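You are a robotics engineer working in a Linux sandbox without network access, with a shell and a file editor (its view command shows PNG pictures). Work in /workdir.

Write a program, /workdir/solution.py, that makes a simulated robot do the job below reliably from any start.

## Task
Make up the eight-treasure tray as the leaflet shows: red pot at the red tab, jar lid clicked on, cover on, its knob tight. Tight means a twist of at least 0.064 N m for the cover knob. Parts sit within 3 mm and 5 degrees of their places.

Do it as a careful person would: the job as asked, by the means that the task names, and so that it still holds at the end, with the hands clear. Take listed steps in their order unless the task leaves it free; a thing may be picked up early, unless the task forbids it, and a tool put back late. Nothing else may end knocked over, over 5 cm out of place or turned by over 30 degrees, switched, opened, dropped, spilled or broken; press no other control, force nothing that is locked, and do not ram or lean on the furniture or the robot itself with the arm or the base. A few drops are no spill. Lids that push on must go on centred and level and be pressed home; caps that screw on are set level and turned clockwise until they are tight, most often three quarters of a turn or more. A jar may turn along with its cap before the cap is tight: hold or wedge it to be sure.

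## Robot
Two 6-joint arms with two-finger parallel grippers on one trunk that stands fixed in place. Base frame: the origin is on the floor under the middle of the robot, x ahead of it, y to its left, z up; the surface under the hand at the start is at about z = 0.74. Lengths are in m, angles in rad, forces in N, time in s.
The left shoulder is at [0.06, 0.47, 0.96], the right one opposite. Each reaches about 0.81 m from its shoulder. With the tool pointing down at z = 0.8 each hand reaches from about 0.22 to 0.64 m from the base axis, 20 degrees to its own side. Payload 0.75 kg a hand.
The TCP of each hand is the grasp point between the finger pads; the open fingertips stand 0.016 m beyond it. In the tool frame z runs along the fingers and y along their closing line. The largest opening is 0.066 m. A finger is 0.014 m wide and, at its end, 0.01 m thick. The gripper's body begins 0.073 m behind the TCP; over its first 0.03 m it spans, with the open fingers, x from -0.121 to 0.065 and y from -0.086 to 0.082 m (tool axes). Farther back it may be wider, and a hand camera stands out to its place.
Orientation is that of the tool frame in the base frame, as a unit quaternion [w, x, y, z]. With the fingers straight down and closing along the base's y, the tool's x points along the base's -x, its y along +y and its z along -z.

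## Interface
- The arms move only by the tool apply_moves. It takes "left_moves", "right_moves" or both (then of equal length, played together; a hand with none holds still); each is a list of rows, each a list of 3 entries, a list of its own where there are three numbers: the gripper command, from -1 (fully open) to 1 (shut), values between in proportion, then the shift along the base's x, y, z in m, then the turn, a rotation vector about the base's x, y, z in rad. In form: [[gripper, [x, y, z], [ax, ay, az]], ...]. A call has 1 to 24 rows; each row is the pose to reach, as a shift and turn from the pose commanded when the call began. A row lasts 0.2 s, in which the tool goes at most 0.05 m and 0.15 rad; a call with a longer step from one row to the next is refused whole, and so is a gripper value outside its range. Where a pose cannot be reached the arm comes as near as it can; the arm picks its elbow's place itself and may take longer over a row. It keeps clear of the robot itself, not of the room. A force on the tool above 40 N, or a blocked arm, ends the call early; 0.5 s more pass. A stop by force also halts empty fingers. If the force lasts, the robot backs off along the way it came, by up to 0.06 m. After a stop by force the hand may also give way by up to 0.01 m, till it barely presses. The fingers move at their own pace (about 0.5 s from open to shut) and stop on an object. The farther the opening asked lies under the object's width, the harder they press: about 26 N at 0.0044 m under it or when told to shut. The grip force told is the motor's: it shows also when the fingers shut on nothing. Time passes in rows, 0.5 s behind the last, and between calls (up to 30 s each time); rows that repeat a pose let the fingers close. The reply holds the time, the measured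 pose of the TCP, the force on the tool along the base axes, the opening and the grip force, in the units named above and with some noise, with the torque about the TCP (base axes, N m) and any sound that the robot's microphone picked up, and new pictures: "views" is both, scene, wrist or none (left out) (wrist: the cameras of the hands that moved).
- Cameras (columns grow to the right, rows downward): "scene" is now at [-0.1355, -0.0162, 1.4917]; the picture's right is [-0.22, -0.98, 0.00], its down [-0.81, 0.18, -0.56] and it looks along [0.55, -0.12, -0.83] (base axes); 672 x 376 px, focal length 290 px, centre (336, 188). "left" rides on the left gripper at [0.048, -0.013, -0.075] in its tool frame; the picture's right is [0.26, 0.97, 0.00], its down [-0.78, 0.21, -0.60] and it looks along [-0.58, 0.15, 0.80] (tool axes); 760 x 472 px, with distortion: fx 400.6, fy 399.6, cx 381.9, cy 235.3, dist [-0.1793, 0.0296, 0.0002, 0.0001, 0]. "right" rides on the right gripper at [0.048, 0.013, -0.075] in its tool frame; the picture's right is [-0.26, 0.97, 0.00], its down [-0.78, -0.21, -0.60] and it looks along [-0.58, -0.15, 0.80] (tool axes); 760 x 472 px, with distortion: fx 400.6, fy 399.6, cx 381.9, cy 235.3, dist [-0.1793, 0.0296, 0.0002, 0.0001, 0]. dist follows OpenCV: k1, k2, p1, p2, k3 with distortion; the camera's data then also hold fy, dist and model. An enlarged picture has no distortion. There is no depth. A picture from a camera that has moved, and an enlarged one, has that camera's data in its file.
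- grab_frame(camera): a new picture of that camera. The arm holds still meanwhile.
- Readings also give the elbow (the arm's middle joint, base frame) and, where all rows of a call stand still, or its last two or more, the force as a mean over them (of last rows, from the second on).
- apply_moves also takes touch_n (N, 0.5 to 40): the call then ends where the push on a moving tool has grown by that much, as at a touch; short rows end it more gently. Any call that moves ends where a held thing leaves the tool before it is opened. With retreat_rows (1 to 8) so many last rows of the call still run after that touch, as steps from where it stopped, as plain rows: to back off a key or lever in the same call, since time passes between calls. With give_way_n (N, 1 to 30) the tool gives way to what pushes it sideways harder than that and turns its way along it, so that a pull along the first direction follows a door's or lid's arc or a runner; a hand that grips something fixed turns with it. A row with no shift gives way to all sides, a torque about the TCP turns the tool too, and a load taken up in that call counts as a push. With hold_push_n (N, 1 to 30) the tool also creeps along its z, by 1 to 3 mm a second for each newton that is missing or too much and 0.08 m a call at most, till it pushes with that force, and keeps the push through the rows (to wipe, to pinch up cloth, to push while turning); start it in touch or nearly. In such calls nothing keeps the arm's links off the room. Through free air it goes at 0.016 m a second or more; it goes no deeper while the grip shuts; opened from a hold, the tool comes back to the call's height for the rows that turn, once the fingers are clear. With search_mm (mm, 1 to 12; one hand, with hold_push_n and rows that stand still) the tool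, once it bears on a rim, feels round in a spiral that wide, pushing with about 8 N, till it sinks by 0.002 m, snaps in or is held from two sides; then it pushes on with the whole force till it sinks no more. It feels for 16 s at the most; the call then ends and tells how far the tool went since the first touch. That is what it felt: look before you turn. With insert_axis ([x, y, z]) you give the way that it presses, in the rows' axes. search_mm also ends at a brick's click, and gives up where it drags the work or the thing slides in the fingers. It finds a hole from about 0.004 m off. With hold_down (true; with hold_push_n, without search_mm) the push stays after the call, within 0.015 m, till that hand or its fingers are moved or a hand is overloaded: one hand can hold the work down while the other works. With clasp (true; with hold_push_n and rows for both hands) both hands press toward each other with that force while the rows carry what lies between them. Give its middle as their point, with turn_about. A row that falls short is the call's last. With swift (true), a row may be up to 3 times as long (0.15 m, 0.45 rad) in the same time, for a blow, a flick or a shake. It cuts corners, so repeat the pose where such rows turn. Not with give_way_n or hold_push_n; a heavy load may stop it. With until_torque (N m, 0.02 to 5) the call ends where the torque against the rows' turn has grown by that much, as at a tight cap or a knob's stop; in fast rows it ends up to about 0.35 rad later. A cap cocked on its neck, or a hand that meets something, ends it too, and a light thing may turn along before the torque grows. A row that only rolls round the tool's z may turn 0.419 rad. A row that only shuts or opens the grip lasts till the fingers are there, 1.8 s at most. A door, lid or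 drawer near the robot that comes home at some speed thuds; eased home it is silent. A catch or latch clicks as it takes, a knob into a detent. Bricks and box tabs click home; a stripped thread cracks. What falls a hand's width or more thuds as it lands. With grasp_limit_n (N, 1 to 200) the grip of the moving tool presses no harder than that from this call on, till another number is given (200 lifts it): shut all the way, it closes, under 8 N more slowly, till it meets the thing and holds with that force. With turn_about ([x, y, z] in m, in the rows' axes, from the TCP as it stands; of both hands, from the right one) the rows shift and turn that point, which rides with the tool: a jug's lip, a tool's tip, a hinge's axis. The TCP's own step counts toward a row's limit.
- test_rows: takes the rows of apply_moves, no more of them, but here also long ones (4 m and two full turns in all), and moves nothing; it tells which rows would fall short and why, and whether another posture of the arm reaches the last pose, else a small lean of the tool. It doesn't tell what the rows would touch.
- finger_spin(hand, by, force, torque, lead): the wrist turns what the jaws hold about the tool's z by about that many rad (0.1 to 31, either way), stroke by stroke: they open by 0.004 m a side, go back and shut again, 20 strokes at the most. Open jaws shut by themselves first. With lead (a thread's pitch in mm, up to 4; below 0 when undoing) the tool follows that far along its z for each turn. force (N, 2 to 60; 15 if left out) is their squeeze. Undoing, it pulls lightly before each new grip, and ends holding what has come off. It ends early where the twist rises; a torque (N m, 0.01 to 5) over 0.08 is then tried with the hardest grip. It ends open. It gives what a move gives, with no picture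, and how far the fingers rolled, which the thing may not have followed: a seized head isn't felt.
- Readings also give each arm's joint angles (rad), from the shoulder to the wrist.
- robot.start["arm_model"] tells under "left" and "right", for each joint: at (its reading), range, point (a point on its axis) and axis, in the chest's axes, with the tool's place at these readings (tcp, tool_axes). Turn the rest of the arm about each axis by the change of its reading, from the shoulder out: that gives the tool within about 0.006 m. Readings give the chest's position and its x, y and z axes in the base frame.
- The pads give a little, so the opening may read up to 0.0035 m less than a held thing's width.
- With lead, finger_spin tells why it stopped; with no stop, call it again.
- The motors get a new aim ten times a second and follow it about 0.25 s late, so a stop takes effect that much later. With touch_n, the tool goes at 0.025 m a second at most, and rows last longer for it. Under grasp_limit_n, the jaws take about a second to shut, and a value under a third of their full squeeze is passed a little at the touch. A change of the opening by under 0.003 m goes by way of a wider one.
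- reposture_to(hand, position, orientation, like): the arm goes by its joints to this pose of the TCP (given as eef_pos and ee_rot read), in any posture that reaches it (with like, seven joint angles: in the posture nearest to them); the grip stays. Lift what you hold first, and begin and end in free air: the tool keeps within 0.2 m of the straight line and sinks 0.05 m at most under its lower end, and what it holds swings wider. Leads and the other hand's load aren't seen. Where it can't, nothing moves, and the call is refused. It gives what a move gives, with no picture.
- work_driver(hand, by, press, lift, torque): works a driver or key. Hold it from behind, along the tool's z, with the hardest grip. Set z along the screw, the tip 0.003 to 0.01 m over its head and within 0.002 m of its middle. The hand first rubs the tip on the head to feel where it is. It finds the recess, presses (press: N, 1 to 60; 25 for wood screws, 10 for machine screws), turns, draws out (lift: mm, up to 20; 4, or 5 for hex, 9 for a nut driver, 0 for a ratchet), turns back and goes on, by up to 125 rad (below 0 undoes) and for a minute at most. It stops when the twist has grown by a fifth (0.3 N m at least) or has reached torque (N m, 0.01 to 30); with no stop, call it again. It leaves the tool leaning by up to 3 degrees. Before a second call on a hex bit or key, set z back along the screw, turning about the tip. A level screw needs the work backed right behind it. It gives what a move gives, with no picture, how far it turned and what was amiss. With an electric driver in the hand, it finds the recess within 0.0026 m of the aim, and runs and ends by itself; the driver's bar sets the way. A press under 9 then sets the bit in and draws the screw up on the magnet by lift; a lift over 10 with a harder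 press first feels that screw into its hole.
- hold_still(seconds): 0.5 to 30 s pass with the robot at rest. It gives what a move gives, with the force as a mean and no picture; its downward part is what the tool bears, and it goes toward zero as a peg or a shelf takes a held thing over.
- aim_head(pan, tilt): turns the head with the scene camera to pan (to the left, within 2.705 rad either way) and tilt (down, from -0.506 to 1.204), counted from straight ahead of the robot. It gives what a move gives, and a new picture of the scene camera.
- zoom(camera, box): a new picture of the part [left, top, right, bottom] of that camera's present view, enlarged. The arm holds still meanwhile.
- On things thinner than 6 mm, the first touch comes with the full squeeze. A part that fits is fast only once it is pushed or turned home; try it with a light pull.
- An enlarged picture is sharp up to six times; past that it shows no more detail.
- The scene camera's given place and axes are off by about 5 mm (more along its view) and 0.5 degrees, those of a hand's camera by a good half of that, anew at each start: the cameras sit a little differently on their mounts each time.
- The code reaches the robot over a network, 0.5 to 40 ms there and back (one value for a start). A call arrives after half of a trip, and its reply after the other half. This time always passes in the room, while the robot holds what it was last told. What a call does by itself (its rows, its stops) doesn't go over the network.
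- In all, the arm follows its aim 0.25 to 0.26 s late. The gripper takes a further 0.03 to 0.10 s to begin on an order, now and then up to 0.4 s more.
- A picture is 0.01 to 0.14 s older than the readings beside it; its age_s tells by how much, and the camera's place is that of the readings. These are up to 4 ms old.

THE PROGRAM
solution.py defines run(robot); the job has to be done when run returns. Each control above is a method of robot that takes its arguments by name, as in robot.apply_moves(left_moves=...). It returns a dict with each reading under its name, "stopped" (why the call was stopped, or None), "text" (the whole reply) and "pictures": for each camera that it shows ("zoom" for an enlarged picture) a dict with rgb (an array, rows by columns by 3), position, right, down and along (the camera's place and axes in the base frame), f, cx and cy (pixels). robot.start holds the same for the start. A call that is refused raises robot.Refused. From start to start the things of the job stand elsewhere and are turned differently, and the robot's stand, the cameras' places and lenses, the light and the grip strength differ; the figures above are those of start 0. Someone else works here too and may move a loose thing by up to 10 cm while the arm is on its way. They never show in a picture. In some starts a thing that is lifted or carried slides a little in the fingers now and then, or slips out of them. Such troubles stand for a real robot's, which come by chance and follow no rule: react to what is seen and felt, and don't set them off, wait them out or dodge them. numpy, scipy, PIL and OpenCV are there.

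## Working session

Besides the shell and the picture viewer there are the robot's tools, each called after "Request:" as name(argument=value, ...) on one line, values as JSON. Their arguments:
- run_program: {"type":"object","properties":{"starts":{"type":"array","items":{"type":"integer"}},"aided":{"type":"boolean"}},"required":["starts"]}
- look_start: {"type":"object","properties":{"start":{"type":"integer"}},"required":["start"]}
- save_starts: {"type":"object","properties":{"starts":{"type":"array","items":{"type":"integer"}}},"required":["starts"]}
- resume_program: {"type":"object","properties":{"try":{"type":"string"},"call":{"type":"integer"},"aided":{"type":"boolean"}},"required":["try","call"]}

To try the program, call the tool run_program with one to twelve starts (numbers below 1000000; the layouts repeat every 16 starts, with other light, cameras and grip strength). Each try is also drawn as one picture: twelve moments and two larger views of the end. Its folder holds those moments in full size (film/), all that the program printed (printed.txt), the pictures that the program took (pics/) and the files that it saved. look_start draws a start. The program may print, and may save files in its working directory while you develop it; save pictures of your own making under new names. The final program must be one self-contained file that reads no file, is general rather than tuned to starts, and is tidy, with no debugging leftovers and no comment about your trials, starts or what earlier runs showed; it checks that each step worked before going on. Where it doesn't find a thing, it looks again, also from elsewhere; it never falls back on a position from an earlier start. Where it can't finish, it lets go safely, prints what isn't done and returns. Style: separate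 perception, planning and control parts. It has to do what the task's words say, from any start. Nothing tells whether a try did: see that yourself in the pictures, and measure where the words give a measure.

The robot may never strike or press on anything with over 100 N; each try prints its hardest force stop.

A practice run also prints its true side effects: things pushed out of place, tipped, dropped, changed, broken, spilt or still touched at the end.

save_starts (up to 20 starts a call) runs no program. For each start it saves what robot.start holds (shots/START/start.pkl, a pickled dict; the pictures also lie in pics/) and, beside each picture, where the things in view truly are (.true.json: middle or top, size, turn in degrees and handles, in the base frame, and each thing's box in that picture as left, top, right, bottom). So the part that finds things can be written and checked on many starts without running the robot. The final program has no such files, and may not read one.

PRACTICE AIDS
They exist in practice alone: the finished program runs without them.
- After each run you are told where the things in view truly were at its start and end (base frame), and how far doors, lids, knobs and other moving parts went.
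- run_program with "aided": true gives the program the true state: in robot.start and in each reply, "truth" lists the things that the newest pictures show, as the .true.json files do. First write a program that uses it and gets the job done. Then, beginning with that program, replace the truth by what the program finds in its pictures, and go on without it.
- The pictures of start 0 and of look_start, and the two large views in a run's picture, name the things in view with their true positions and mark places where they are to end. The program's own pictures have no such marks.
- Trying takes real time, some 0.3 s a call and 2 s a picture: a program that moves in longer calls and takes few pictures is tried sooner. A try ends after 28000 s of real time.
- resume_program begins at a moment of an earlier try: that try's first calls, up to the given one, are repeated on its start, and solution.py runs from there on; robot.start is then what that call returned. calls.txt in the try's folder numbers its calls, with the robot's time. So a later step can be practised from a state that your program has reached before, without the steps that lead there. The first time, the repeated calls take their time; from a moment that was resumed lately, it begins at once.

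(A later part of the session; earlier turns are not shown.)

View /workdir/tmp/m0.png

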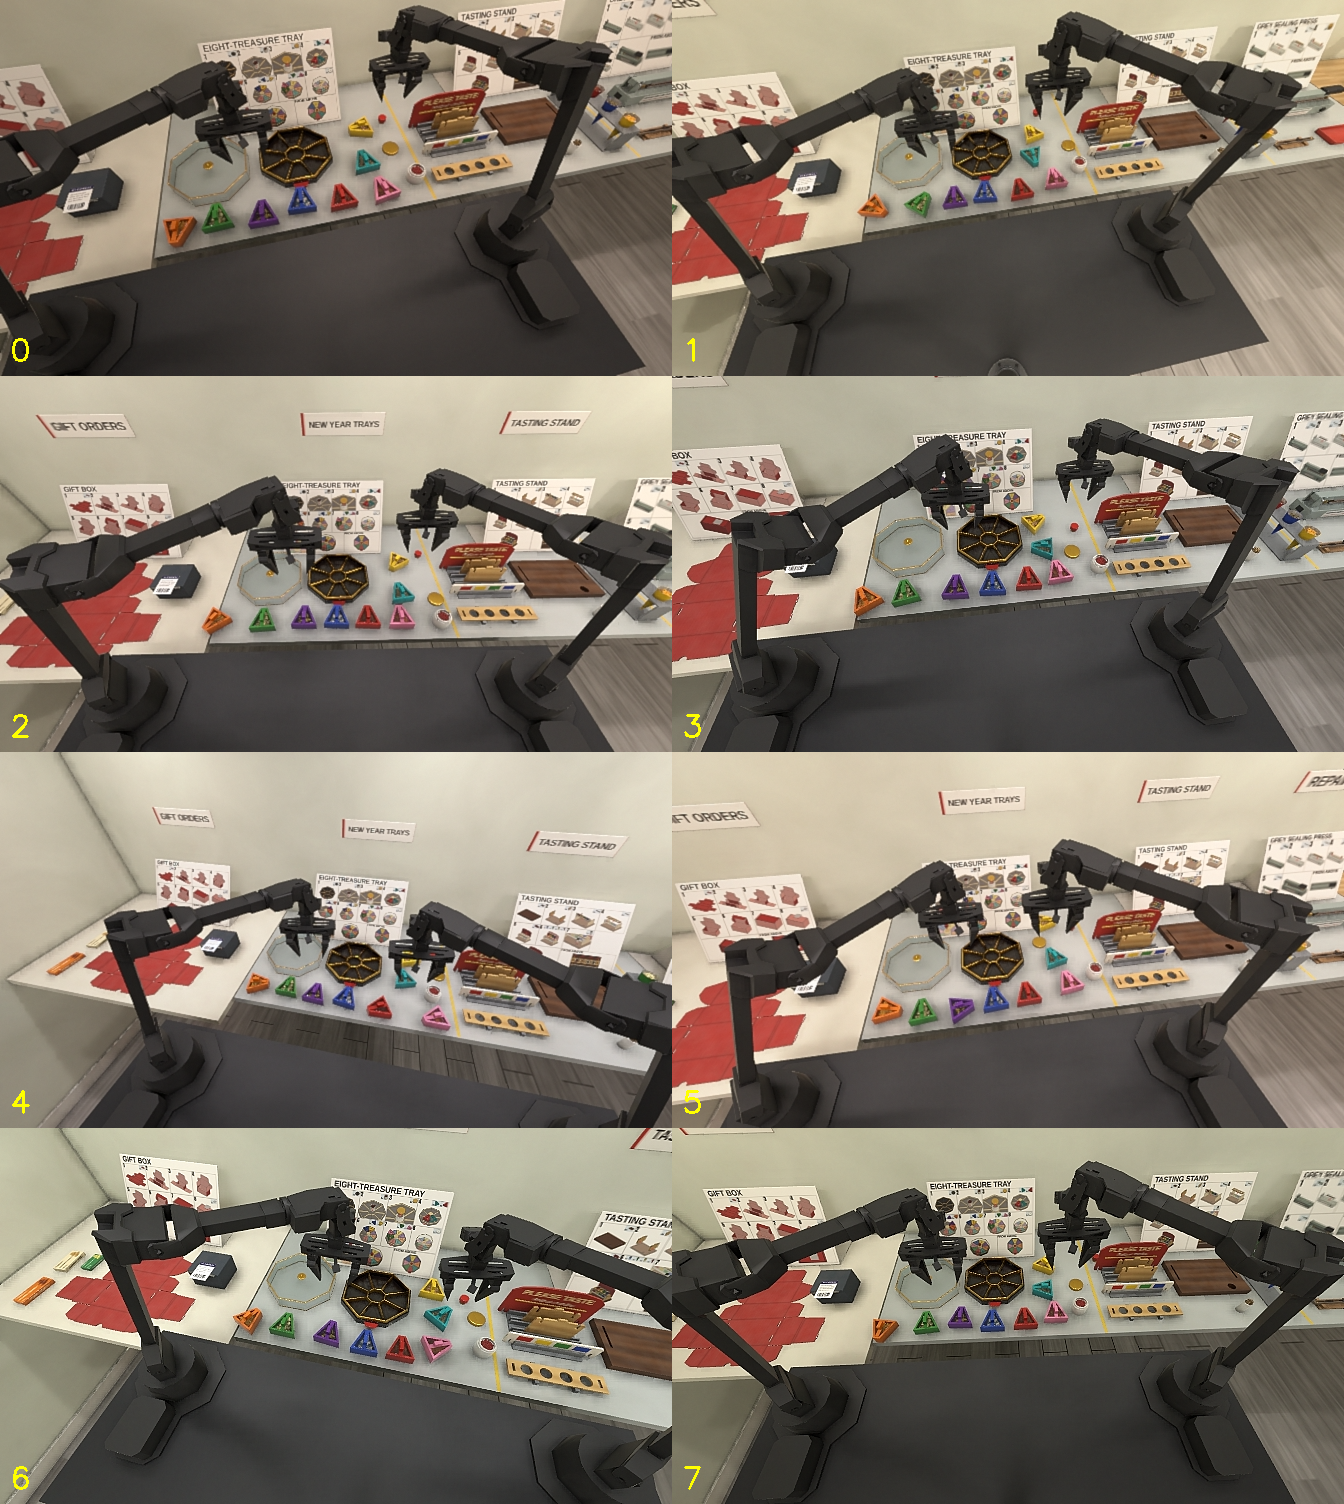

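View /workdir/tmp/m1.png

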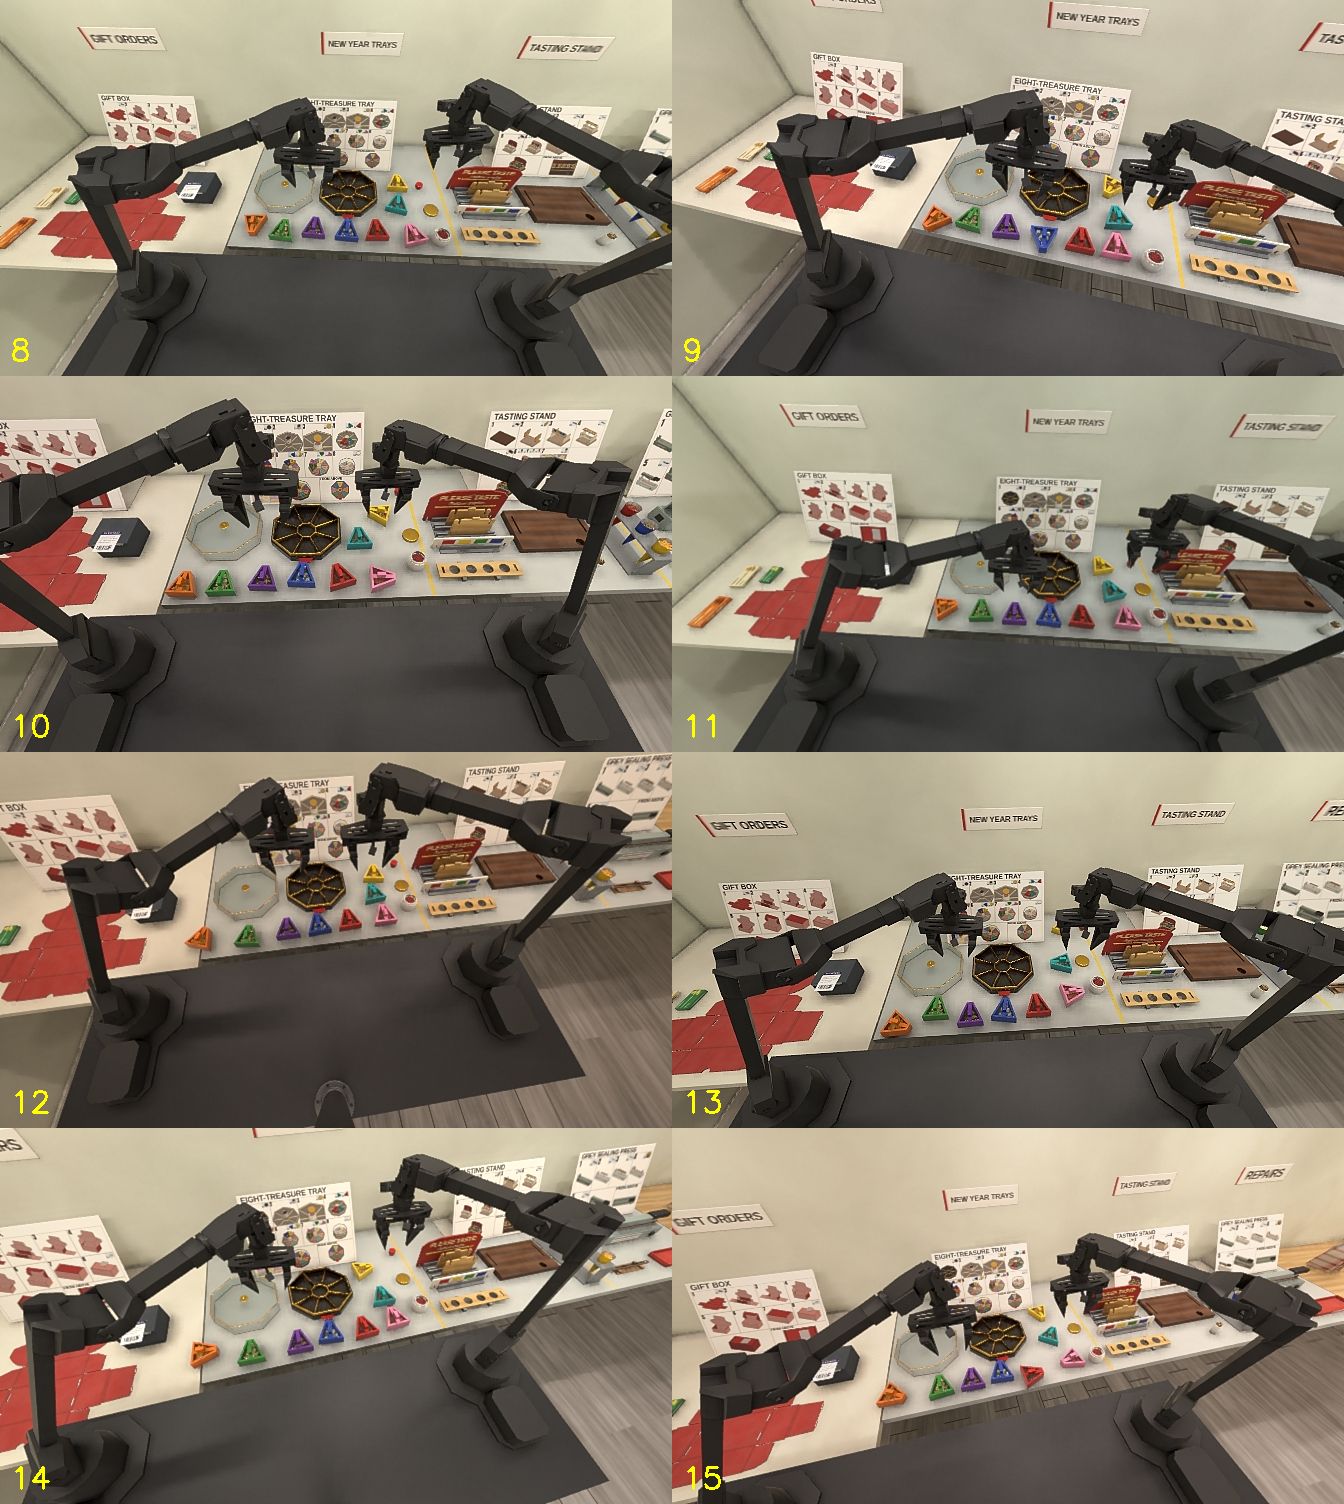

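```bash
cd /workdir; cat > solution.py <<'EOF'
import numpy as np, cv2
def proj(p, c):
    d=np.array(p)-c['position']
    return np.array([c['cx']+c['f']*d@c['right']/(d@c['along']), c['cy']+c['f']*d@c['down']/(d@c['along'])])
def run(robot):
    print(robot.start['truth'])
    n=8
    r=robot.apply_moves(left_moves=[[-1,[-0.0*i/n,0.33*i/n,0.05*i/n],[0,0,0]] for i in range(1,n+1)], right_moves=[[-1,[-0.1*i/n,-0.2*i/n,0.05*i/n],[0,0,0]] for i in range(1,n+1)], views='both')
    print(r['text'])
    print({k:v for k,v in r.items() if k not in('pictures','text')})
    c=r['pictures']['scene']
    def z(p,w):
        u=proj(p,c)
        rr=robot.zoom(camera='scene',box=[int(u[0]-w),int(u[1]-w*0.6),int(u[0]+w),int(u[1]+w*0.6)])
        print(rr['text'])
        print({k:{a:(b if a!='rgb' else b.shape) for a,b in v.items()} for k,v in rr['pictures'].items()})
    z([0.748,-0.005,0.873],90)
    for dy in (0.12,0,-0.12):
        for dz,dx in ((0.06,0.04),(-0.06,-0.04)):
            z([0.748+dx,-0.005+dy,0.873+dz],35)
    z([0.505,-0.025,0.755],56)
    z([0.505,0.25,0.755],56)
    z([0.32,0.04,0.755],56)
    z([0.45,-0.35,0.755],56)
EOF
```

```text
(no output)
```

Request:
run_program(starts=[0], aided=true)

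```text
start 0: the program ran to its end; ended at 2 s after 12 calls; force stops 0; side effects: none; picture: runs/002_start0/film.png
truly, at the start (base frame, m): lacquer tray middle [0.505, -0.025, 0.755], turned -90.0 degrees; red snack pot middle [0.316, -0.135, 0.765], turned -88.0 degrees; teal snack pot middle [0.432, -0.239, 0.765], turned -85.0 degrees; orange snack pot middle [0.304, 0.333, 0.765], turned 84.0 degrees; purple snack pot middle [0.312, 0.098, 0.765], turned -92.0 degrees; yellow snack pot middle [0.578, -0.262, 0.765], turned 5.0 degrees; blue snack pot middle [0.33, -0.017, 0.765], turned -94.0 degrees; pink snack pot middle [0.315, -0.263, 0.765], turned -80.0 degrees; green snack pot middle [0.328, 0.225, 0.765], turned -88.0 degrees; seed jar middle [0.342, -0.38, 0.763], turned -100.0 degrees; tray cover middle [0.506, 0.247, 0.767], turned -91.0 degrees; jar lid middle [0.476, -0.346, 0.746], turned 91.0 degrees; cover knob middle [0.61, -0.359, 0.753], turned 167.0 degrees; side board middle [0.47, -0.57, 0.795], turned -90.0 degrees; sign board middle [0.554, -0.57, 0.813], turned -90.0 degrees; side board middle [0.512, -0.57, 0.795], turned -90.0 degrees
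truly, at the end (base frame, m): lacquer tray middle [0.505, -0.025, 0.755], turned -90.0 degrees; red snack pot middle [0.316, -0.135, 0.765], turned -88.0 degrees; teal snack pot middle [0.432, -0.239, 0.765], turned -85.0 degrees; orange snack pot middle [0.304, 0.333, 0.765], turned 84.0 degrees; purple snack pot middle [0.312, 0.098, 0.765], turned -92.0 degrees; yellow snack pot middle [0.578, -0.262, 0.765], turned 5.0 degrees; blue snack pot middle [0.33, -0.017, 0.765], turned -94.0 degrees; pink snack pot middle [0.315, -0.263, 0.765], turned -80.0 degrees; green snack pot middle [0.328, 0.225, 0.765], turned -88.0 degrees; seed jar middle [0.342, -0.38, 0.763], turned -100.0 degrees; tray cover middle [0.506, 0.247, 0.767], turned -91.0 degrees; jar lid middle [0.476, -0.346, 0.746], turned 91.0 degrees; cover knob middle [0.61, -0.359, 0.753], turned 167.0 degrees; side board middle [0.47, -0.57, 0.795], turned -90.0 degrees; label rail middle [0.428, -0.57, 0.771], turned -90.0 degrees; side board middle [0.512, -0.57, 0.795], turned -90.0 degrees
nd cy of its own
{'zoom': {'position': array([-0.1355, -0.0162,  1.4917]), 'right': array([-0.2216, -0.9751,  0.    ]), 'down': array([-0.8061,  0.1832, -0.5627]), 'along': array([ 0.5487, -0.1247, -0.8267]), 'f': 2600.1, 'cx': 917.9, 'cy': 1342.9, 'age_s': 0.039, 'rgb': (376, 672, 3)}}
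8.95 times; it has an f, cx and cy of its own
{'zoom': {'position': array([-0.1355, -0.0162,  1.4917]), 'right': array([-0.2216, -0.9751,  0.    ]), 'down': array([-0.8061,  0.1832, -0.5627]), 'along': array([ 0.5487, -0.1247, -0.8267]), 'f': 2600.1, 'cx': 846.3, 'cy': 949.0, 'age_s': 0.026, 'rgb': (376, 672, 3)}}
8.95 times; it has an f, cx and cy of its own
{'zoom': {'position': array([-0.1355, -0.0162,  1.4917]), 'right': array([-0.2216, -0.9751,  0.    ]), 'down': array([-0.8061,  0.1832, -0.5627]), 'along': array([ 0.5487, -0.1247, -0.8267]), 'f': 2600.1, 'cx': 604.6, 'cy': 1387.6, 'age_s': 0.036, 'rgb': (376, 672, 3)}}
8.95 times; it has an f, cx and cy of its own
{'zoom': {'position': array([-0.1355, -0.0162,  1.4917]), 'right': array([-0.2216, -0.9751,  0.    ]), 'down': array([-0.8061,  0.1832, -0.5627]), 'along': array([ 0.5487, -0.1247, -0.8267]), 'f': 2600.1, 'cx': 541.9, 'cy': 993.7, 'age_s': 0.046, 'rgb': (376, 672, 3)}}
5.61 times; it has an f, cx and cy of its own
{'zoom': {'position': array([-0.1355, -0.0162,  1.4917]), 'right': array([-0.2216, -0.9751,  0.    ]), 'down': array([-0.8061,  0.1832, -0.5627]), 'along': array([ 0.5487, -0.1247, -0.8267]), 'f': 1629.9, 'cx': 566.1, 'cy': 364.8, 'age_s': 0.033, 'rgb': (376, 672, 3)}}
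5.53 times; it has an f, cx and cy of its own
{'zoom': {'position': array([-0.1355, -0.0162,  1.4917]), 'right': array([-0.2216, -0.9751,  0.    ]), 'down': array([-0.8061,  0.1832, -0.5627]), 'along': array([ 0.5487, -0.1247, -0.8267]), 'f': 1605.9, 'cx': 1032.7, 'cy': 282.0, 'age_s': 0.043, 'rgb': (376, 672, 3)}}
5.61 times; it has an f, cx and cy of its own
{'zoom': {'position': array([-0.1355, -0.0162,  1.4917]), 'right': array([-0.2216, -0.9751,  0.    ]), 'down': array([-0.8061,  0.1832, -0.5627]), 'along': array([ 0.5487, -0.1247, -0.8267]), 'f': 1629.9, 'cx': 639.0, 'cy': 78.6, 'age_s': 0.053, 'rgb': (376, 672, 3)}}
5.53 times; it has an f, cx and cy of its own
{'zoom': {'position': array([-0.1355, -0.0162,  1.4917]), 'right': array([-0.2216, -0.9751,  0.    ]), 'down': array([-0.8061,  0.1832, -0.5627]), 'along': array([ 0.5487, -0.1247, -0.8267]), 'f': 1605.9, 'cx': 15.3, 'cy': 387.1, 'age_s': 0.039, 'rgb': (376, 672, 3)}}
```

```bash
cd /workdir; ls -R runs/002_start0; head -c 9000 runs/002_start0/printed.txt; cat runs/002_start0/calls.txt
```

```text
runs/002_start0:
calls.txt
film
film.png
pics
printed.txt
solution.py

runs/002_start0/film:
00_0s.png
01_0s.png
02_0s.png
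03_2s.png
04_2s.png
05_2s.png
06_2s.png
07_2s.png
08_2s.png
09_2s.png
10_2s.png
11_2s.png

runs/002_start0/pics:
000_left.json
000_left.png
000_right.json
000_right.png
000_scene.json
000_scene.png
001_left.json
001_left.png
001_right.json
001_right.png
001_scene.json
001_scene.png
002_zoom.json
002_zoom.png
003_zoom.json
003_zoom.png
004_zoom.json
004_zoom.png
005_zoom.json
005_zoom.png
006_zoom.json
006_zoom.png
007_zoom.json
007_zoom.png
008_zoom.json
008_zoom.png
009_zoom.json
009_zoom.png
010_zoom.json
010_zoom.png
011_zoom.json
011_zoom.png
012_zoom.json
012_zoom.png
[{'name': 'lacquer tray', 'centre': [0.505, -0.025, 0.755], 'size': [0.235, 0.252, 0.031], 'yaw': -90.0, 'tilt': 0, 'foot_top_z': [0.74, 0.771]}, {'name': 'red snack pot', 'centre': [0.316, -0.135, 0.765], 'size': [0.085, 0.075, 0.051], 'yaw': -88.0, 'tilt': 0, 'foot_top_z': [0.74, 0.791]}, {'name': 'teal snack pot', 'centre': [0.432, -0.239, 0.765], 'size': [0.085, 0.075, 0.051], 'yaw': -85.0, 'tilt': 0, 'foot_top_z': [0.74, 0.791]}, {'name': 'orange snack pot', 'centre': [0.304, 0.333, 0.765], 'size': [0.085, 0.075, 0.051], 'yaw': 84.0, 'tilt': 0, 'foot_top_z': [0.74, 0.791]}, {'name': 'purple snack pot', 'centre': [0.312, 0.098, 0.765], 'size': [0.085, 0.075, 0.051], 'yaw': -92.0, 'tilt': 0, 'foot_top_z': [0.74, 0.791]}, {'name': 'yellow snack pot', 'centre': [0.578, -0.262, 0.765], 'size': [0.085, 0.075, 0.051], 'yaw': 5.0, 'tilt': 0, 'foot_top_z': [0.74, 0.791]}, {'name': 'blue snack pot', 'centre': [0.33, -0.017, 0.765], 'size': [0.085, 0.075, 0.051], 'yaw': -94.0, 'tilt': 0, 'foot_top_z': [0.74, 0.791]}, {'name': 'pink snack pot', 'centre': [0.315, -0.263, 0.765], 'size': [0.085, 0.075, 0.051], 'yaw': -80.0, 'tilt': 0, 'foot_top_z': [0.74, 0.791]}, {'name': 'green snack pot', 'centre': [0.328, 0.225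, 0.765], 'size': [0.085, 0.075, 0.051], 'yaw': -88.0, 'tilt': 0, 'foot_top_z': [0.74, 0.791]}, {'name': 'seed jar', 'centre': [0.342, -0.38, 0.763], 'size': [0.056, 0.056, 0.047], 'yaw': -100.0, 'tilt': 0, 'foot_top_z': [0.74, 0.787]}, {'name': 'tray cover', 'centre': [0.506, 0.247, 0.767], 'size': [0.233, 0.233, 0.054], 'yaw': -91.0, 'tilt': 0, 'foot_top_z': [0.74, 0.794]}, {'name': 'jar lid', 'centre': [0.476, -0.346, 0.746], 'size': [0.057, 0.057, 0.012], 'yaw': 91.0, 'tilt': 0, 'foot_top_z': [0.74, 0.752]}, {'name': 'cover knob', 'centre': [0.61, -0.359, 0.753], 'size': [0.03, 0.03, 0.026], 'yaw': 167.0, 'tilt': 0, 'foot_top_z': [0.74, 0.766]}, {'name': 'side board', 'centre': [0.47, -0.57, 0.795], 'size': [0.132, 0.006, 0.099], 'yaw': -90.0, 'tilt': 0, 'foot_top_z': [0.746, 0.845]}, {'name': 'sign board', 'centre': [0.554, -0.57, 0.813], 'size': [0.262, 0.006, 0.134], 'yaw': -90.0, 'tilt': 0, 'foot_top_z': [0.746, 0.88]}, {'name': 'side board', 'centre': [0.512, -0.57, 0.795], 'size': [0.132, 0.006, 0.099], 'yaw': -90.0, 'tilt': 0, 'foot_top_z': [0.746, 0.845]}]
time_s: 2.1
left_eef_pos: [0.3429, 0.4172, 1.0359]
left_ee_rot: [-0.008, 0.0, 1.0, 0.0]
left_contact_force: [2.1, -0.5, 1.0]
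left_torque: [0.0, -0.04, 0.06]
left_finger_gap: 0.0661
left_grasp_force: 0.0
left_joint angles: [0.183, -0.222, 0.0, 1.892, 0.003, 1.487, 0.182]
left_elbow: [0.0529, 0.4706, 1.2647]
right_eef_pos: [0.3742, -0.5139, 1.0289]
right_ee_rot: [-0.01, -0.001, 1.0, 0.003]
right_contact_force: [3.9, 0.0, 0.3]
right_torque: [0.0, -0.08, -0.05]
right_finger_gap: 0.0659
right_grasp_force: 0.0
right_joint angles: [-0.141, -0.119, 0.0, 1.812, 0.005, 1.47, -0.145]
right_elbow: [0.0824, -0.4735, 1.2635]
left joints allow a turn about the tool's z of: [3.142, -2.793]
right joints allow a turn about the tool's z of: [3.142, -2.793]
chest position: [0.0, -0.0002, 0.96]
chest axes: [[1.0, 0.0, 0.0], [0.0, 1.0, 0.0], [0.0, 0.0, 1.0]]
head pan, tilt: [-0.223, 0.974]
{'stopped': None, 'time_s': 2.1, 'left_eef_pos': [0.3429, 0.4172, 1.0359], 'left_ee_rot': [-0.008, 0.0, 1.0, 0.0], 'left_contact_force': [2.1, -0.5, 1.0], 'left_torque': [0.0, -0.04, 0.06], 'left_finger_gap': 0.0661, 'left_grasp_force': 0.0, 'left_joint angles': [0.183, -0.222, 0.0, 1.892, 0.003, 1.487, 0.182], 'left_elbow': [0.0529, 0.4706, 1.2647], 'right_eef_pos': [0.3742, -0.5139, 1.0289], 'right_ee_rot': [-0.01, -0.001, 1.0, 0.003], 'right_contact_force': [3.9, 0.0, 0.3], 'right_torque': [0.0, -0.08, -0.05], 'right_finger_gap': 0.0659, 'right_grasp_force': 0.0, 'right_joint angles': [-0.141, -0.119, 0.0, 1.812, 0.005, 1.47, -0.145], 'right_elbow': [0.0824, -0.4735, 1.2635], "left joints allow a turn about the tool's z of": [3.142, -2.793], "right joints allow a turn about the tool's z of": [3.142, -2.793], 'chest position': [0.0, -0.0002, 0.96], 'chest axes': [[1.0, 0.0, 0.0], [0.0, 1.0, 0.0], [0.0, 0.0, 1.0]], 'head pan, tilt': [-0.223, 0.974], 'truth': [{'name': 'lacquer tray', 'centre': [0.505, -0.025, 0.755], 'size': [0.235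, 0.252, 0.031], 'yaw': -90.0, 'tilt': 0, 'foot_top_z': [0.74, 0.771]}, {'name': 'red snack pot', 'centre': [0.316, -0.135, 0.765], 'size': [0.085, 0.075, 0.051], 'yaw': -88.0, 'tilt': 0, 'foot_top_z': [0.74, 0.791]}, {'name': 'teal snack pot', 'centre': [0.432, -0.239, 0.765], 'size': [0.085, 0.075, 0.051], 'yaw': -85.0, 'tilt': 0, 'foot_top_z': [0.74, 0.791]}, {'name': 'orange snack pot', 'centre': [0.304, 0.333, 0.765], 'size': [0.085, 0.075, 0.051], 'yaw': 84.0, 'tilt': 0, 'foot_top_z': [0.74, 0.791]}, {'name': 'purple snack pot', 'centre': [0.312, 0.098, 0.765], 'size': [0.085, 0.075, 0.051], 'yaw': -92.0, 'tilt': 0, 'foot_top_z': [0.74, 0.791]}, {'name': 'yellow snack pot', 'centre': [0.578, -0.262, 0.765], 'size': [0.085, 0.075, 0.051], 'yaw': 5.0, 'tilt': 0, 'foot_top_z': [0.74, 0.791]}, {'name': 'blue snack pot', 'centre': [0.33, -0.017, 0.765], 'size': [0.085, 0.075, 0.051], 'yaw': -94.0, 'tilt': 0, 'foot_top_z': [0.74, 0.791]}, {'name': 'pink snack pot', 'centre': [0.315, -0.263, 0.765], 'size': [0.085, 0.075, 0.051], 'yaw': -80.0, 'tilt': 0, 'foot_top_z': [0.74, 0.791]}, {'name': 'green snack pot', 'centre': [0.328, 0.225, 0.765], 'size': [0.085, 0.075, 0.051], 'yaw': -88.0, 'tilt': 0, 'foot_top_z': [0.74, 0.791]}, {'name': 'seed jar', 'centre': [0.342, -0.38, 0.763], 'size': [0.056, 0.056, 0.047], 'yaw': -100.0, 'tilt': 0, 'foot_top_z': [0.74, 0.787]}, {'name': 'tray cover', 'centre': [0.506, 0.247, 0.767], 'size': [0.233, 0.233, 0.054], 'yaw': -91.0, 'tilt': 0, 'foot_top_z': [0.74, 0.794]}, {'name': 'jar lid', 'centre': [0.476, -0.346, 0.746], 'size': [0.057, 0.057, 0.012], 'yaw': 91.0, 'tilt': 0, 'foot_top_z': [0.74, 0.752]}, {'name': 'cover knob', 'centre': [0.61, -0.359, 0.753], 'size': [0.03, 0.03, 0.026], 'yaw': 167.0, 'tilt': 0, 'foot_top_z': [0.74, 0.766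]}, {'name': 'side board', 'centre': [0.47, -0.57, 0.795], 'size': [0.132, 0.006, 0.099], 'yaw': -90.0, 'tilt': 0, 'foot_top_z': [0.746, 0.845]}, {'name': 'label rail', 'centre': [0.428, -0.57, 0.771], 'size': [0.262, 0.006, 0.05], 'yaw': -90.0, 'tilt': 0, 'foot_top_z': [0.746, 0.796]}, {'name': 'side board', 'centre': [0.512, -0.57, 0.795], 'size': [0.132, 0.006, 0.099], 'yaw': -90.0, 'tilt': 0, 'foot_top_z': [0.746, 0.845]}]}
3.48 times; it has an f, cx and cy of its own
{'zoom': {'position': array([-0.1355, -0.0162,  1.4917]), 'right': array([-0.2216, -0.9751,  0.    ]), 'down': array([-0.8061,  0.1832, -0.5627]), 'along': array([ 0.5487, -0.1247, -0.8267]), 'f': 1011.2, 'cx': 548.4, 'cy': 557.0, 'age_s': 0.023, 'rgb': (376, 672, 3)}}
8.95 times; it has an f, cx and cy of its own
{'zoom': {'position': array([-0.1355, -0.0162,  1.4917]), 'right': array([-0.2216, -0.9751,  0.    ]), 'down': array([-0.8061,  0.1832, -0.5627]), 'along': array([ 0.5487, -0.1247, -0.8267]), 'f': 2600.1, 'cx': 1249.1, 'cy': 1298.1, 'age_s': 0.043, 'rgb': (376, 672, 3)}}
8.95 times; it has an f, cx and cy of its own
{'zoom': {'position': array([-0.1355, -0.0162,  1.4917]), 'right': array([-0.2216, -0.9751,  0.    ]), 'down': array([-0.8061,  0.1832, -0.5627]), 'along': array([ 0.5487, -0.1247, -0.8267]), 'f': 2600.1, 'cx': 1150.7, 'cy': 895.2, 'age_s': 0.029, 'rgb': (376, 672, 3)}}
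8.95 times; it has an f, cx and cy of its own
{'zoom': {'position': array([-0.1355, -0.0162,  1.4917]), 'right': array([-0.2216, -0.9751,  0.    ]), 'down': array([-0.8061,  0.1832, -0.5627]), 'along': array([ 0.5487, -0.1247, -0.8267]), 'f': 2600.1, 'cx': 917.9, 'cy': 1342.9, 'age_s': 0.039, 'rgb': (376, 672, 3)}}
8.95 times; it has an f, cx and cy of its own
{'zoom': {'position': array([-0.1355, -0.0162,  1.4917]), 'right': array([-0.2216, -0.9751,  0.    ]), 'down': array([-0.8061,  0.1832, -0.5627]), 'along': array([ 0.5487, -0.1247, -0.8267]), 'f': 2600.1, 'cx': 846.3, 'cy': 949.0, 'age_s': 0.026, 'rgb': (376, 672, 3)}}
8.95 times; it has an f, cx and cy of its own
{'zoom': {'position': array([-0.1355, -0.0162,  1.4917]), 'right': array([-0.2216, -0.9751,  0.    ]), 'down': array([-0.8061,  0.1832, -0.5627]), 'along': array([ 0.5487, -0.1247, -0.8267]), 'f': 2600.1, 'cx': 604.6, 'cy': 1387.6, 'age_s': 0.036, 'rgb': (376, 672, 3)}}
8.95 times; it has an f, cx and cy of its own
{'zoom': {'position': array([-0.1355, -0.0162,  1.4917]), 'right': array([-0.2216, -0.9751,  0.    ]), 'down': array([-0.8061,  0.1832, -0.5627]), 'along': array([ 0.5487, -0.1247, -0.8267]), 'f': 2600.1, 'cx': 541.9, 'cy': 993.7, 'age_s': 0.046, 'rgb': (376, 672, 3)}}
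5.61 times; it has an f, cx and cy of its own
{'zoom': {'position': array([-0.1355, -0.0162,  1.4917]), 'right': array([-0.2216, -0.9751,  0.    ]), 'down': array([-0.8061,  0.1832, -0.5627]), 'along': array([ 0.5487, -0.1247, -0.8267]), 'f': 1629.9, 'cx': 566.1, 'cy': 364.8, 'age_s': 0.033, 'rgb': (376, 61 2.1 s apply_moves
2 2.2 s zoom
3 2.2 s zoom
4 2.2 s zoom
5 2.2 s zoom
6 2.3 s zoom
7 2.3 s zoom
8 2.3 s zoom
9 2.3 s zoom
10 2.3 s zoom
11 2.3 s zoom
12 2.3 s zoom
```

View /workdir/runs/002_start0/film.png

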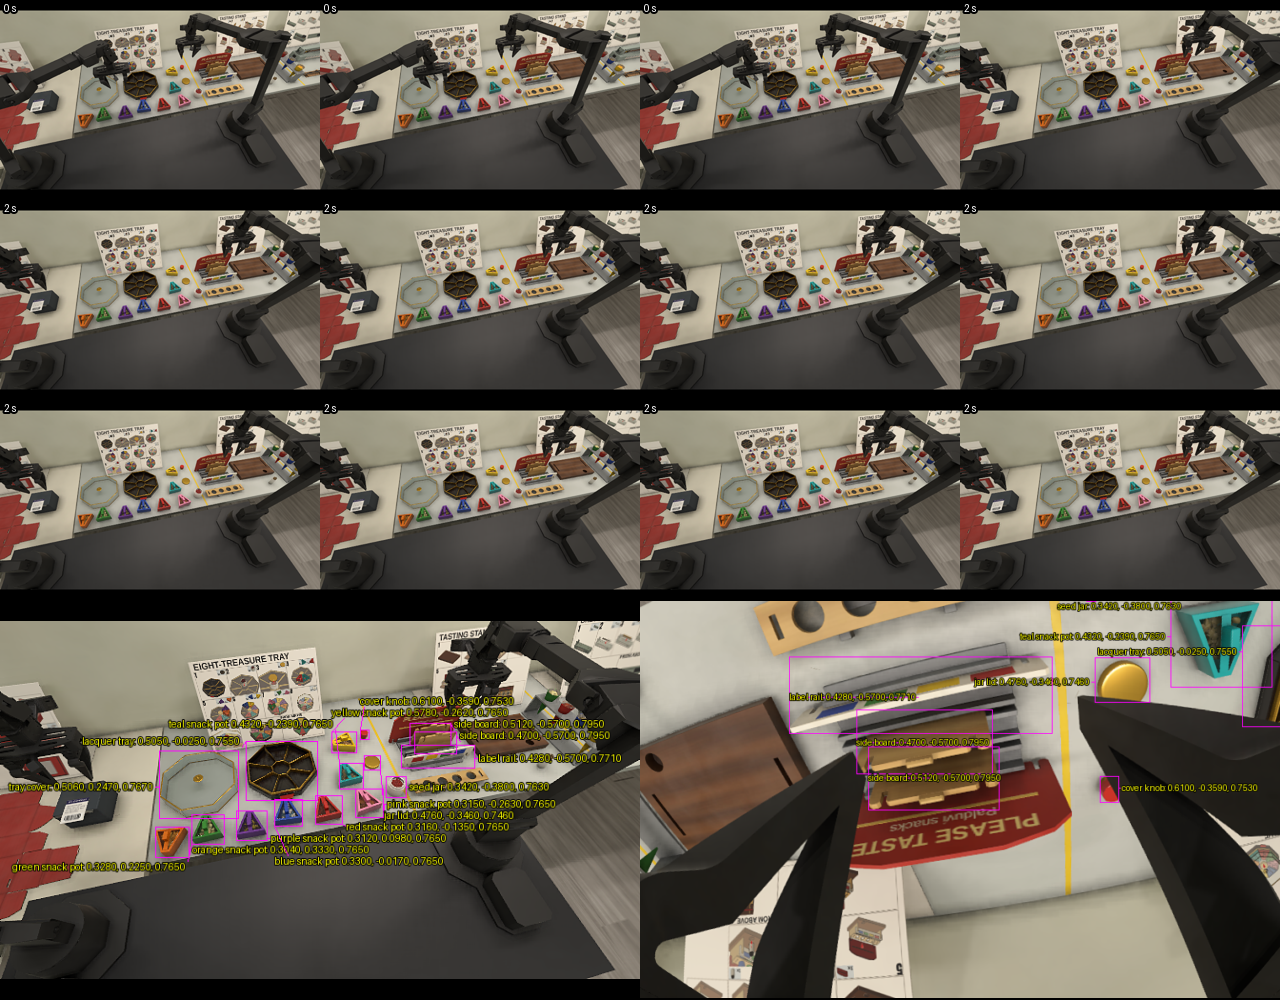

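```bash
cd /workdir; python3 -c "
import cv2, numpy as np
P='runs/002_start0/pics/%03d_zoom.png'
r=lambda i: cv2.imread(P%i)
cv2.imwrite('tmp/a.png',cv2.resize(r(2),None,fx=2,fy=2,interpolation=cv2.INTER_CUBIC))
cv2.imwrite('tmp/b.png',np.vstack([np.hstack([r(3),r(5),r(7)]),np.hstack([r(4),r(6),r(8)])]))
cv2.imwrite('tmp/c.png',np.vstack([np.hstack([r(9),r(10)]),np.hstack([r(11),r(12)])]))
"
```

```text
(no output)
```

View /workdir/tmp/a.png

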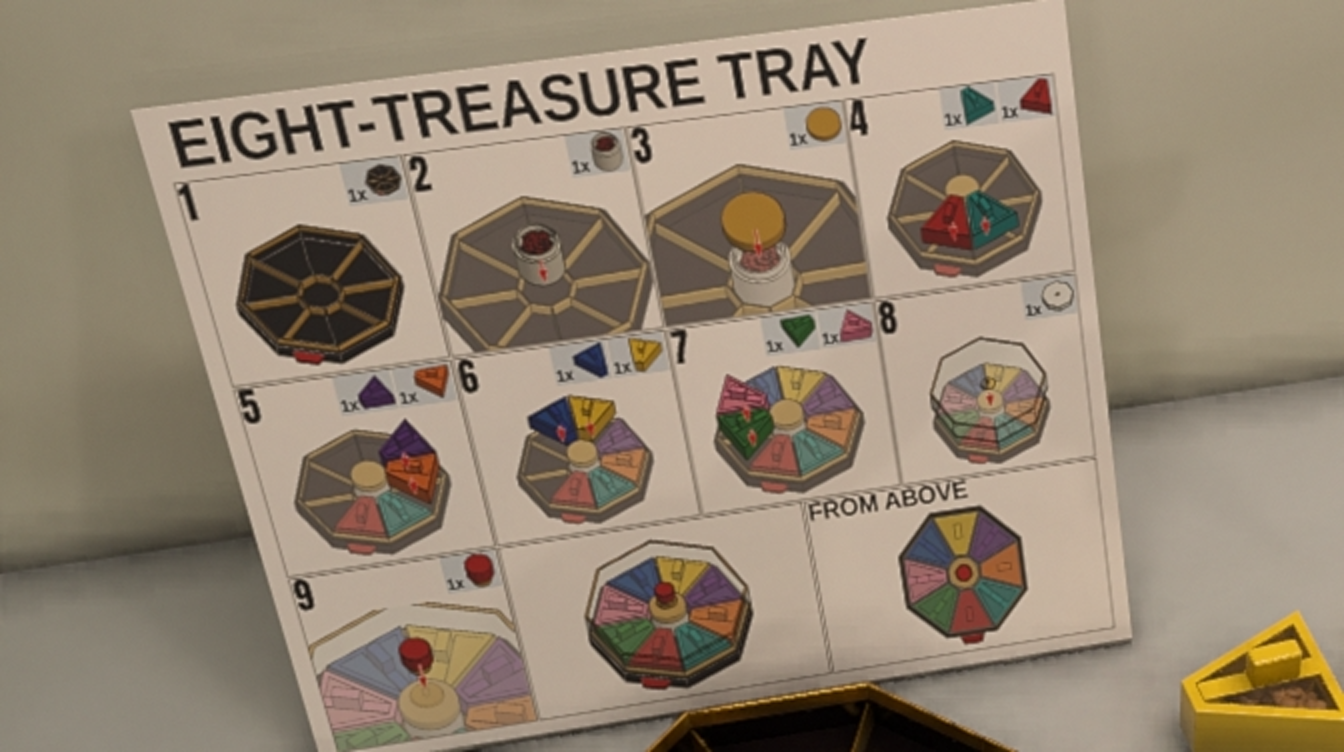

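View /workdir/tmp/b.png

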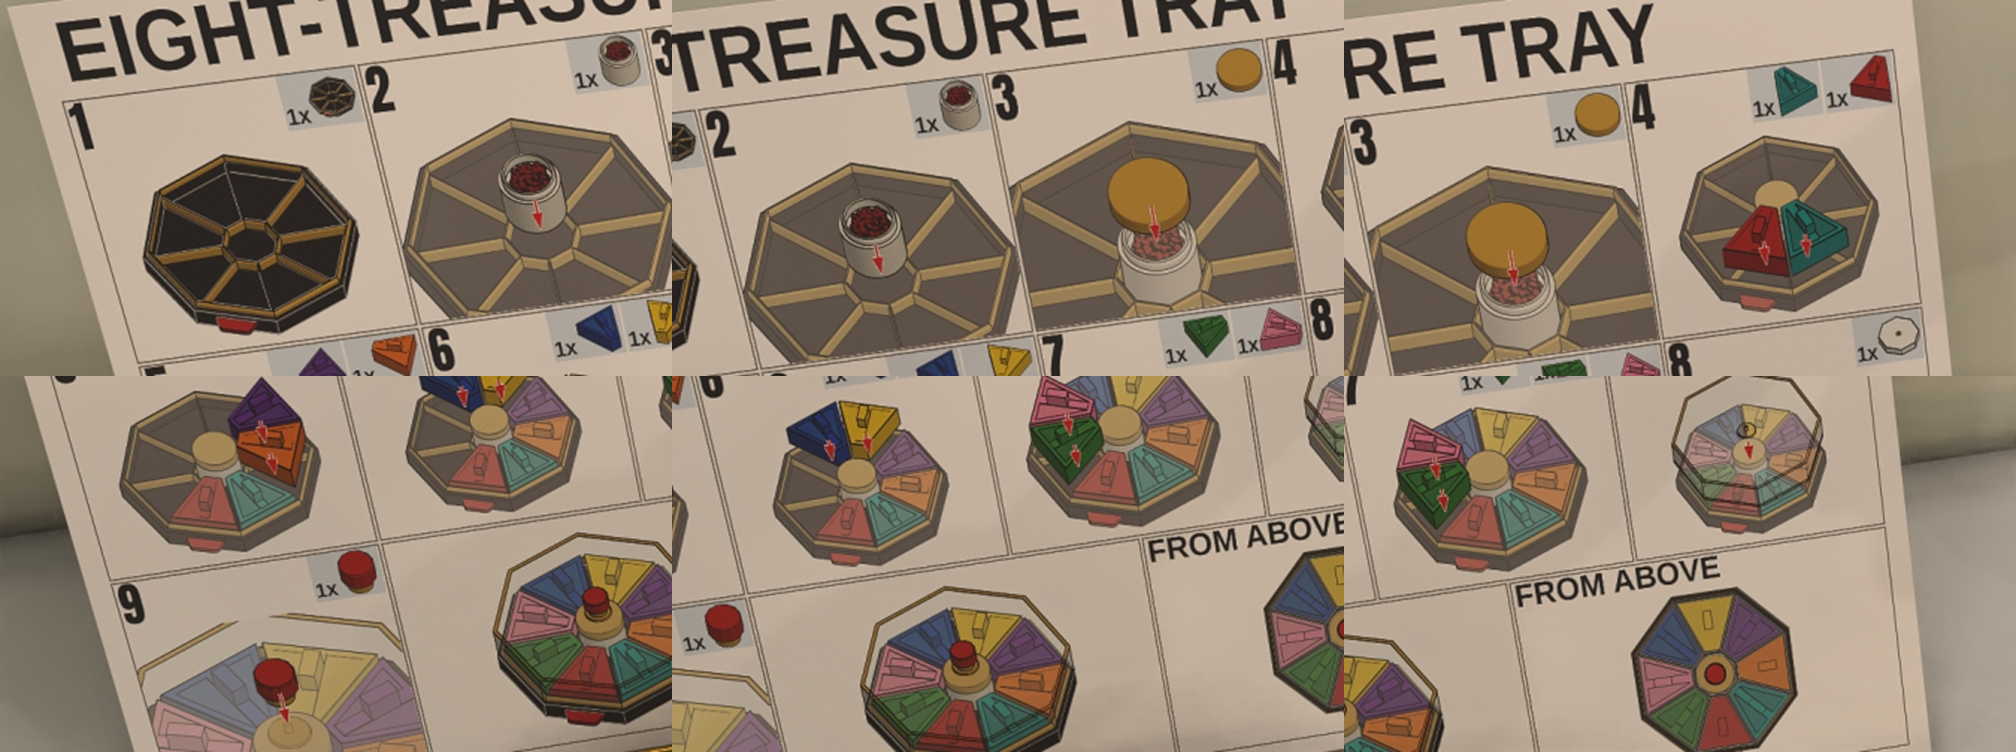

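View /workdir/tmp/c.png

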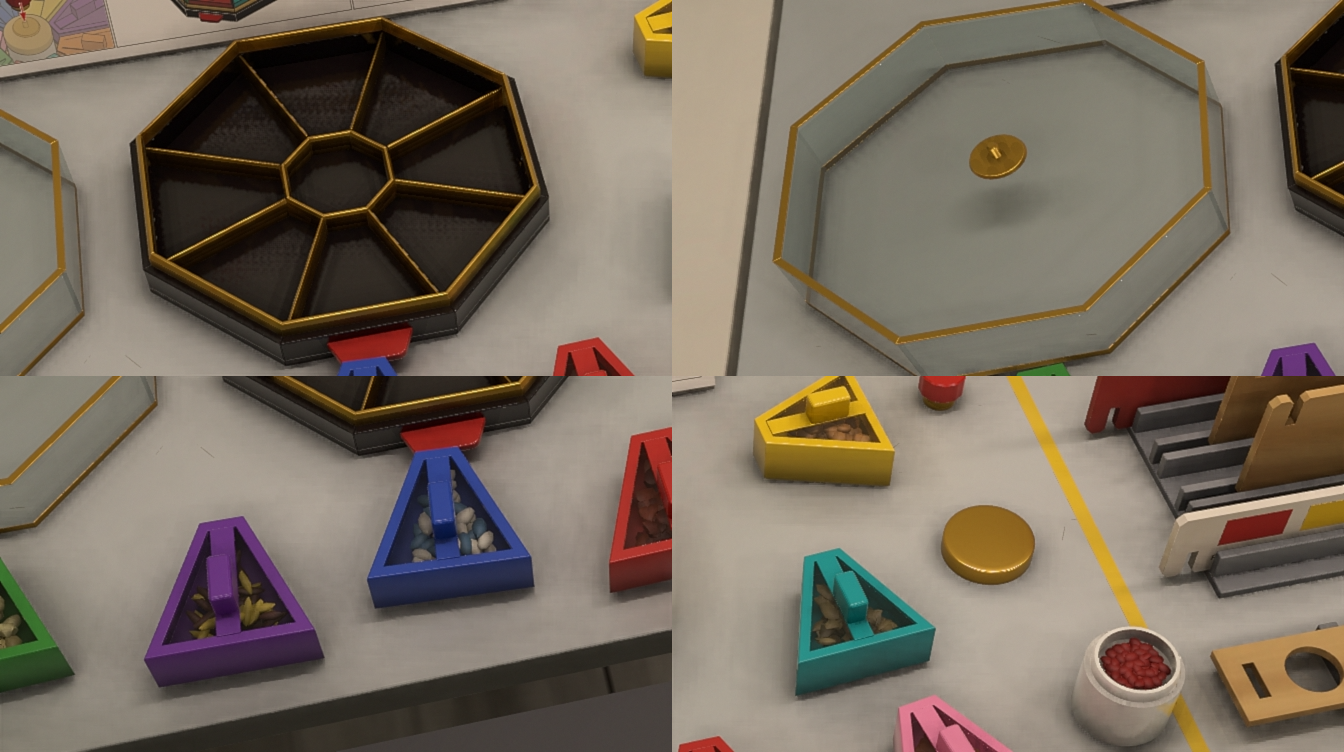

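```bash
mkdir -p /workdir/dev; cd /workdir; cat > dev/base.py <<'EOF'
import numpy as np, cv2, pickle, time
from scipy.spatial.transform import Rotation as Rot
def quat2R(q): return Rot.from_quat([q[1],q[2],q[3],q[0]]).as_matrix()
DOWN=np.diag([-1.,1,-1])
def Rz(a): return Rot.from_rotvec([0,0,a]).as_matrix()
def Ry(a): return Rot.from_rotvec([0,a,0]).as_matrix()
def tool(yaw,lean=0):
    return Rz(np.radians(yaw))@Ry(-np.radians(lean))@DOWN
def proj(p, c):
    d=np.array(p)-c['position']
    return np.array([c['cx']+c['f']*d@c['right']/(d@c['along']), c['cy']+c['f']*d@c['down']/(d@c['along'])])
class Bot:
    def __init__(s,robot):
        s.r=robot; s.last=robot.start; s.grip={'left':-1,'right':-1}; s.log=[]
        s.cmd={h:s.pose(h) for h in s.grip}
        s.scene=robot.start['pictures']['scene']
        s.rec('start',robot.start)
    def rec(s,tag,r):
        s.log.append((tag,{k:(v if k!='pictures' else {c:{a:b for a,b in p.items() if a!='rgb'} for c,p in v.items()}) for k,v in r.items()},dict(s.cmd)))
        if 'left_eef_pos' in r: s.last=r
        if 'scene' in r.get('pictures',{}): s.scene=r['pictures']['scene']
        return r
    def pose(s,h): return np.array(s.last[h+'_eef_pos']),quat2R(s.last[h+'_ee_rot'])
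    def go(s,h,p,R,views='none',step=0.04,astep=0.12,**kw):
        p0,R0=s.cmd[h]; p=np.array(p,float)
        w=Rot.from_matrix(R@R0.T).as_rotvec(); d=p-p0
        n=int(max(1,np.ceil(np.linalg.norm(d)/step),np.ceil(np.linalg.norm(w)/astep)))
        k=0
        while k<n:
            m=min(24,n-k)
            rows=[[s.grip[h],list(d*i/n),list(w*i/n)] for i in range(1,m+1)]
            k+=m
            r=s.r.apply_moves(**{h+'_moves':rows},views=views if k>=n else 'none',**kw)
        s.cmd[h]=(p,R); s.rec('go_'+h,r)
        pm,Rm=s.pose(h)
        print(h,'cmd',np.round(p,4),'err mm',np.round((pm-p)*1e3,1),'deg',np.round(np.degrees(Rot.from_matrix(Rm@R.T).as_rotvec()),1),'F',r[h+'_contact_force'],'q',r[h+'_joint angles'],r['stopped'])
        return r
    def setgrip(s,h,g,views='none',**kw):
        s.grip[h]=g
        r=s.r.apply_moves(**{h+'_moves':[[g,[0,0,0],[0,0,0]]]*2},views=views,**kw)
        print(h,'grip',g,r[h+'_finger_gap'],r[h+'_grasp_force'],r['stopped'])
        return s.rec('grip',r)
    def zs(s,p,w):
        u=proj(p,s.scene)
        return s.rec('zoom',s.r.zoom(camera='scene',box=[int(u[0]-w),int(u[1]-w*0.55),int(u[0]+w),int(u[1]+w*0.55)]))
    def grab(s,c): return s.rec('grab',s.r.grab_frame(camera=c))
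    def save(s): pickle.dump(s.log,open('log.pkl','wb'))
EOF
cat > dev/e2.py <<'EOF'
def run(robot):
    b=Bot(robot)
    b.go('left',[0.33,0.42,1.0],tool(0))
    P=np.array([0.36,-0.12,1.0])
    for yaw,lean in ((0,0),(90,0),(0,50),(90,45),(170,0)):
        b.go('right',P,tool(yaw,lean))
        b.zs(P+[0,0,0.05],110)
    b.go('right',[0.36,-0.12,0.97],tool(0,0))
    b.go('left',[0.36,0.18,1.0],tool(-90,50),views='wrist')
    b.go('right',[0.36,-0.12,0.97],tool(90,0))
    b.grab('left')
    b.go('right',[0.36,-0.12,0.97],tool(-60,0))
    b.grab('left')
    b.setgrip('right',1)
    b.grab('left')
    b.grab('right')
    b.save()
EOF
cat dev/base.py dev/e2.py > solution.py
```

```text
(no output)
```

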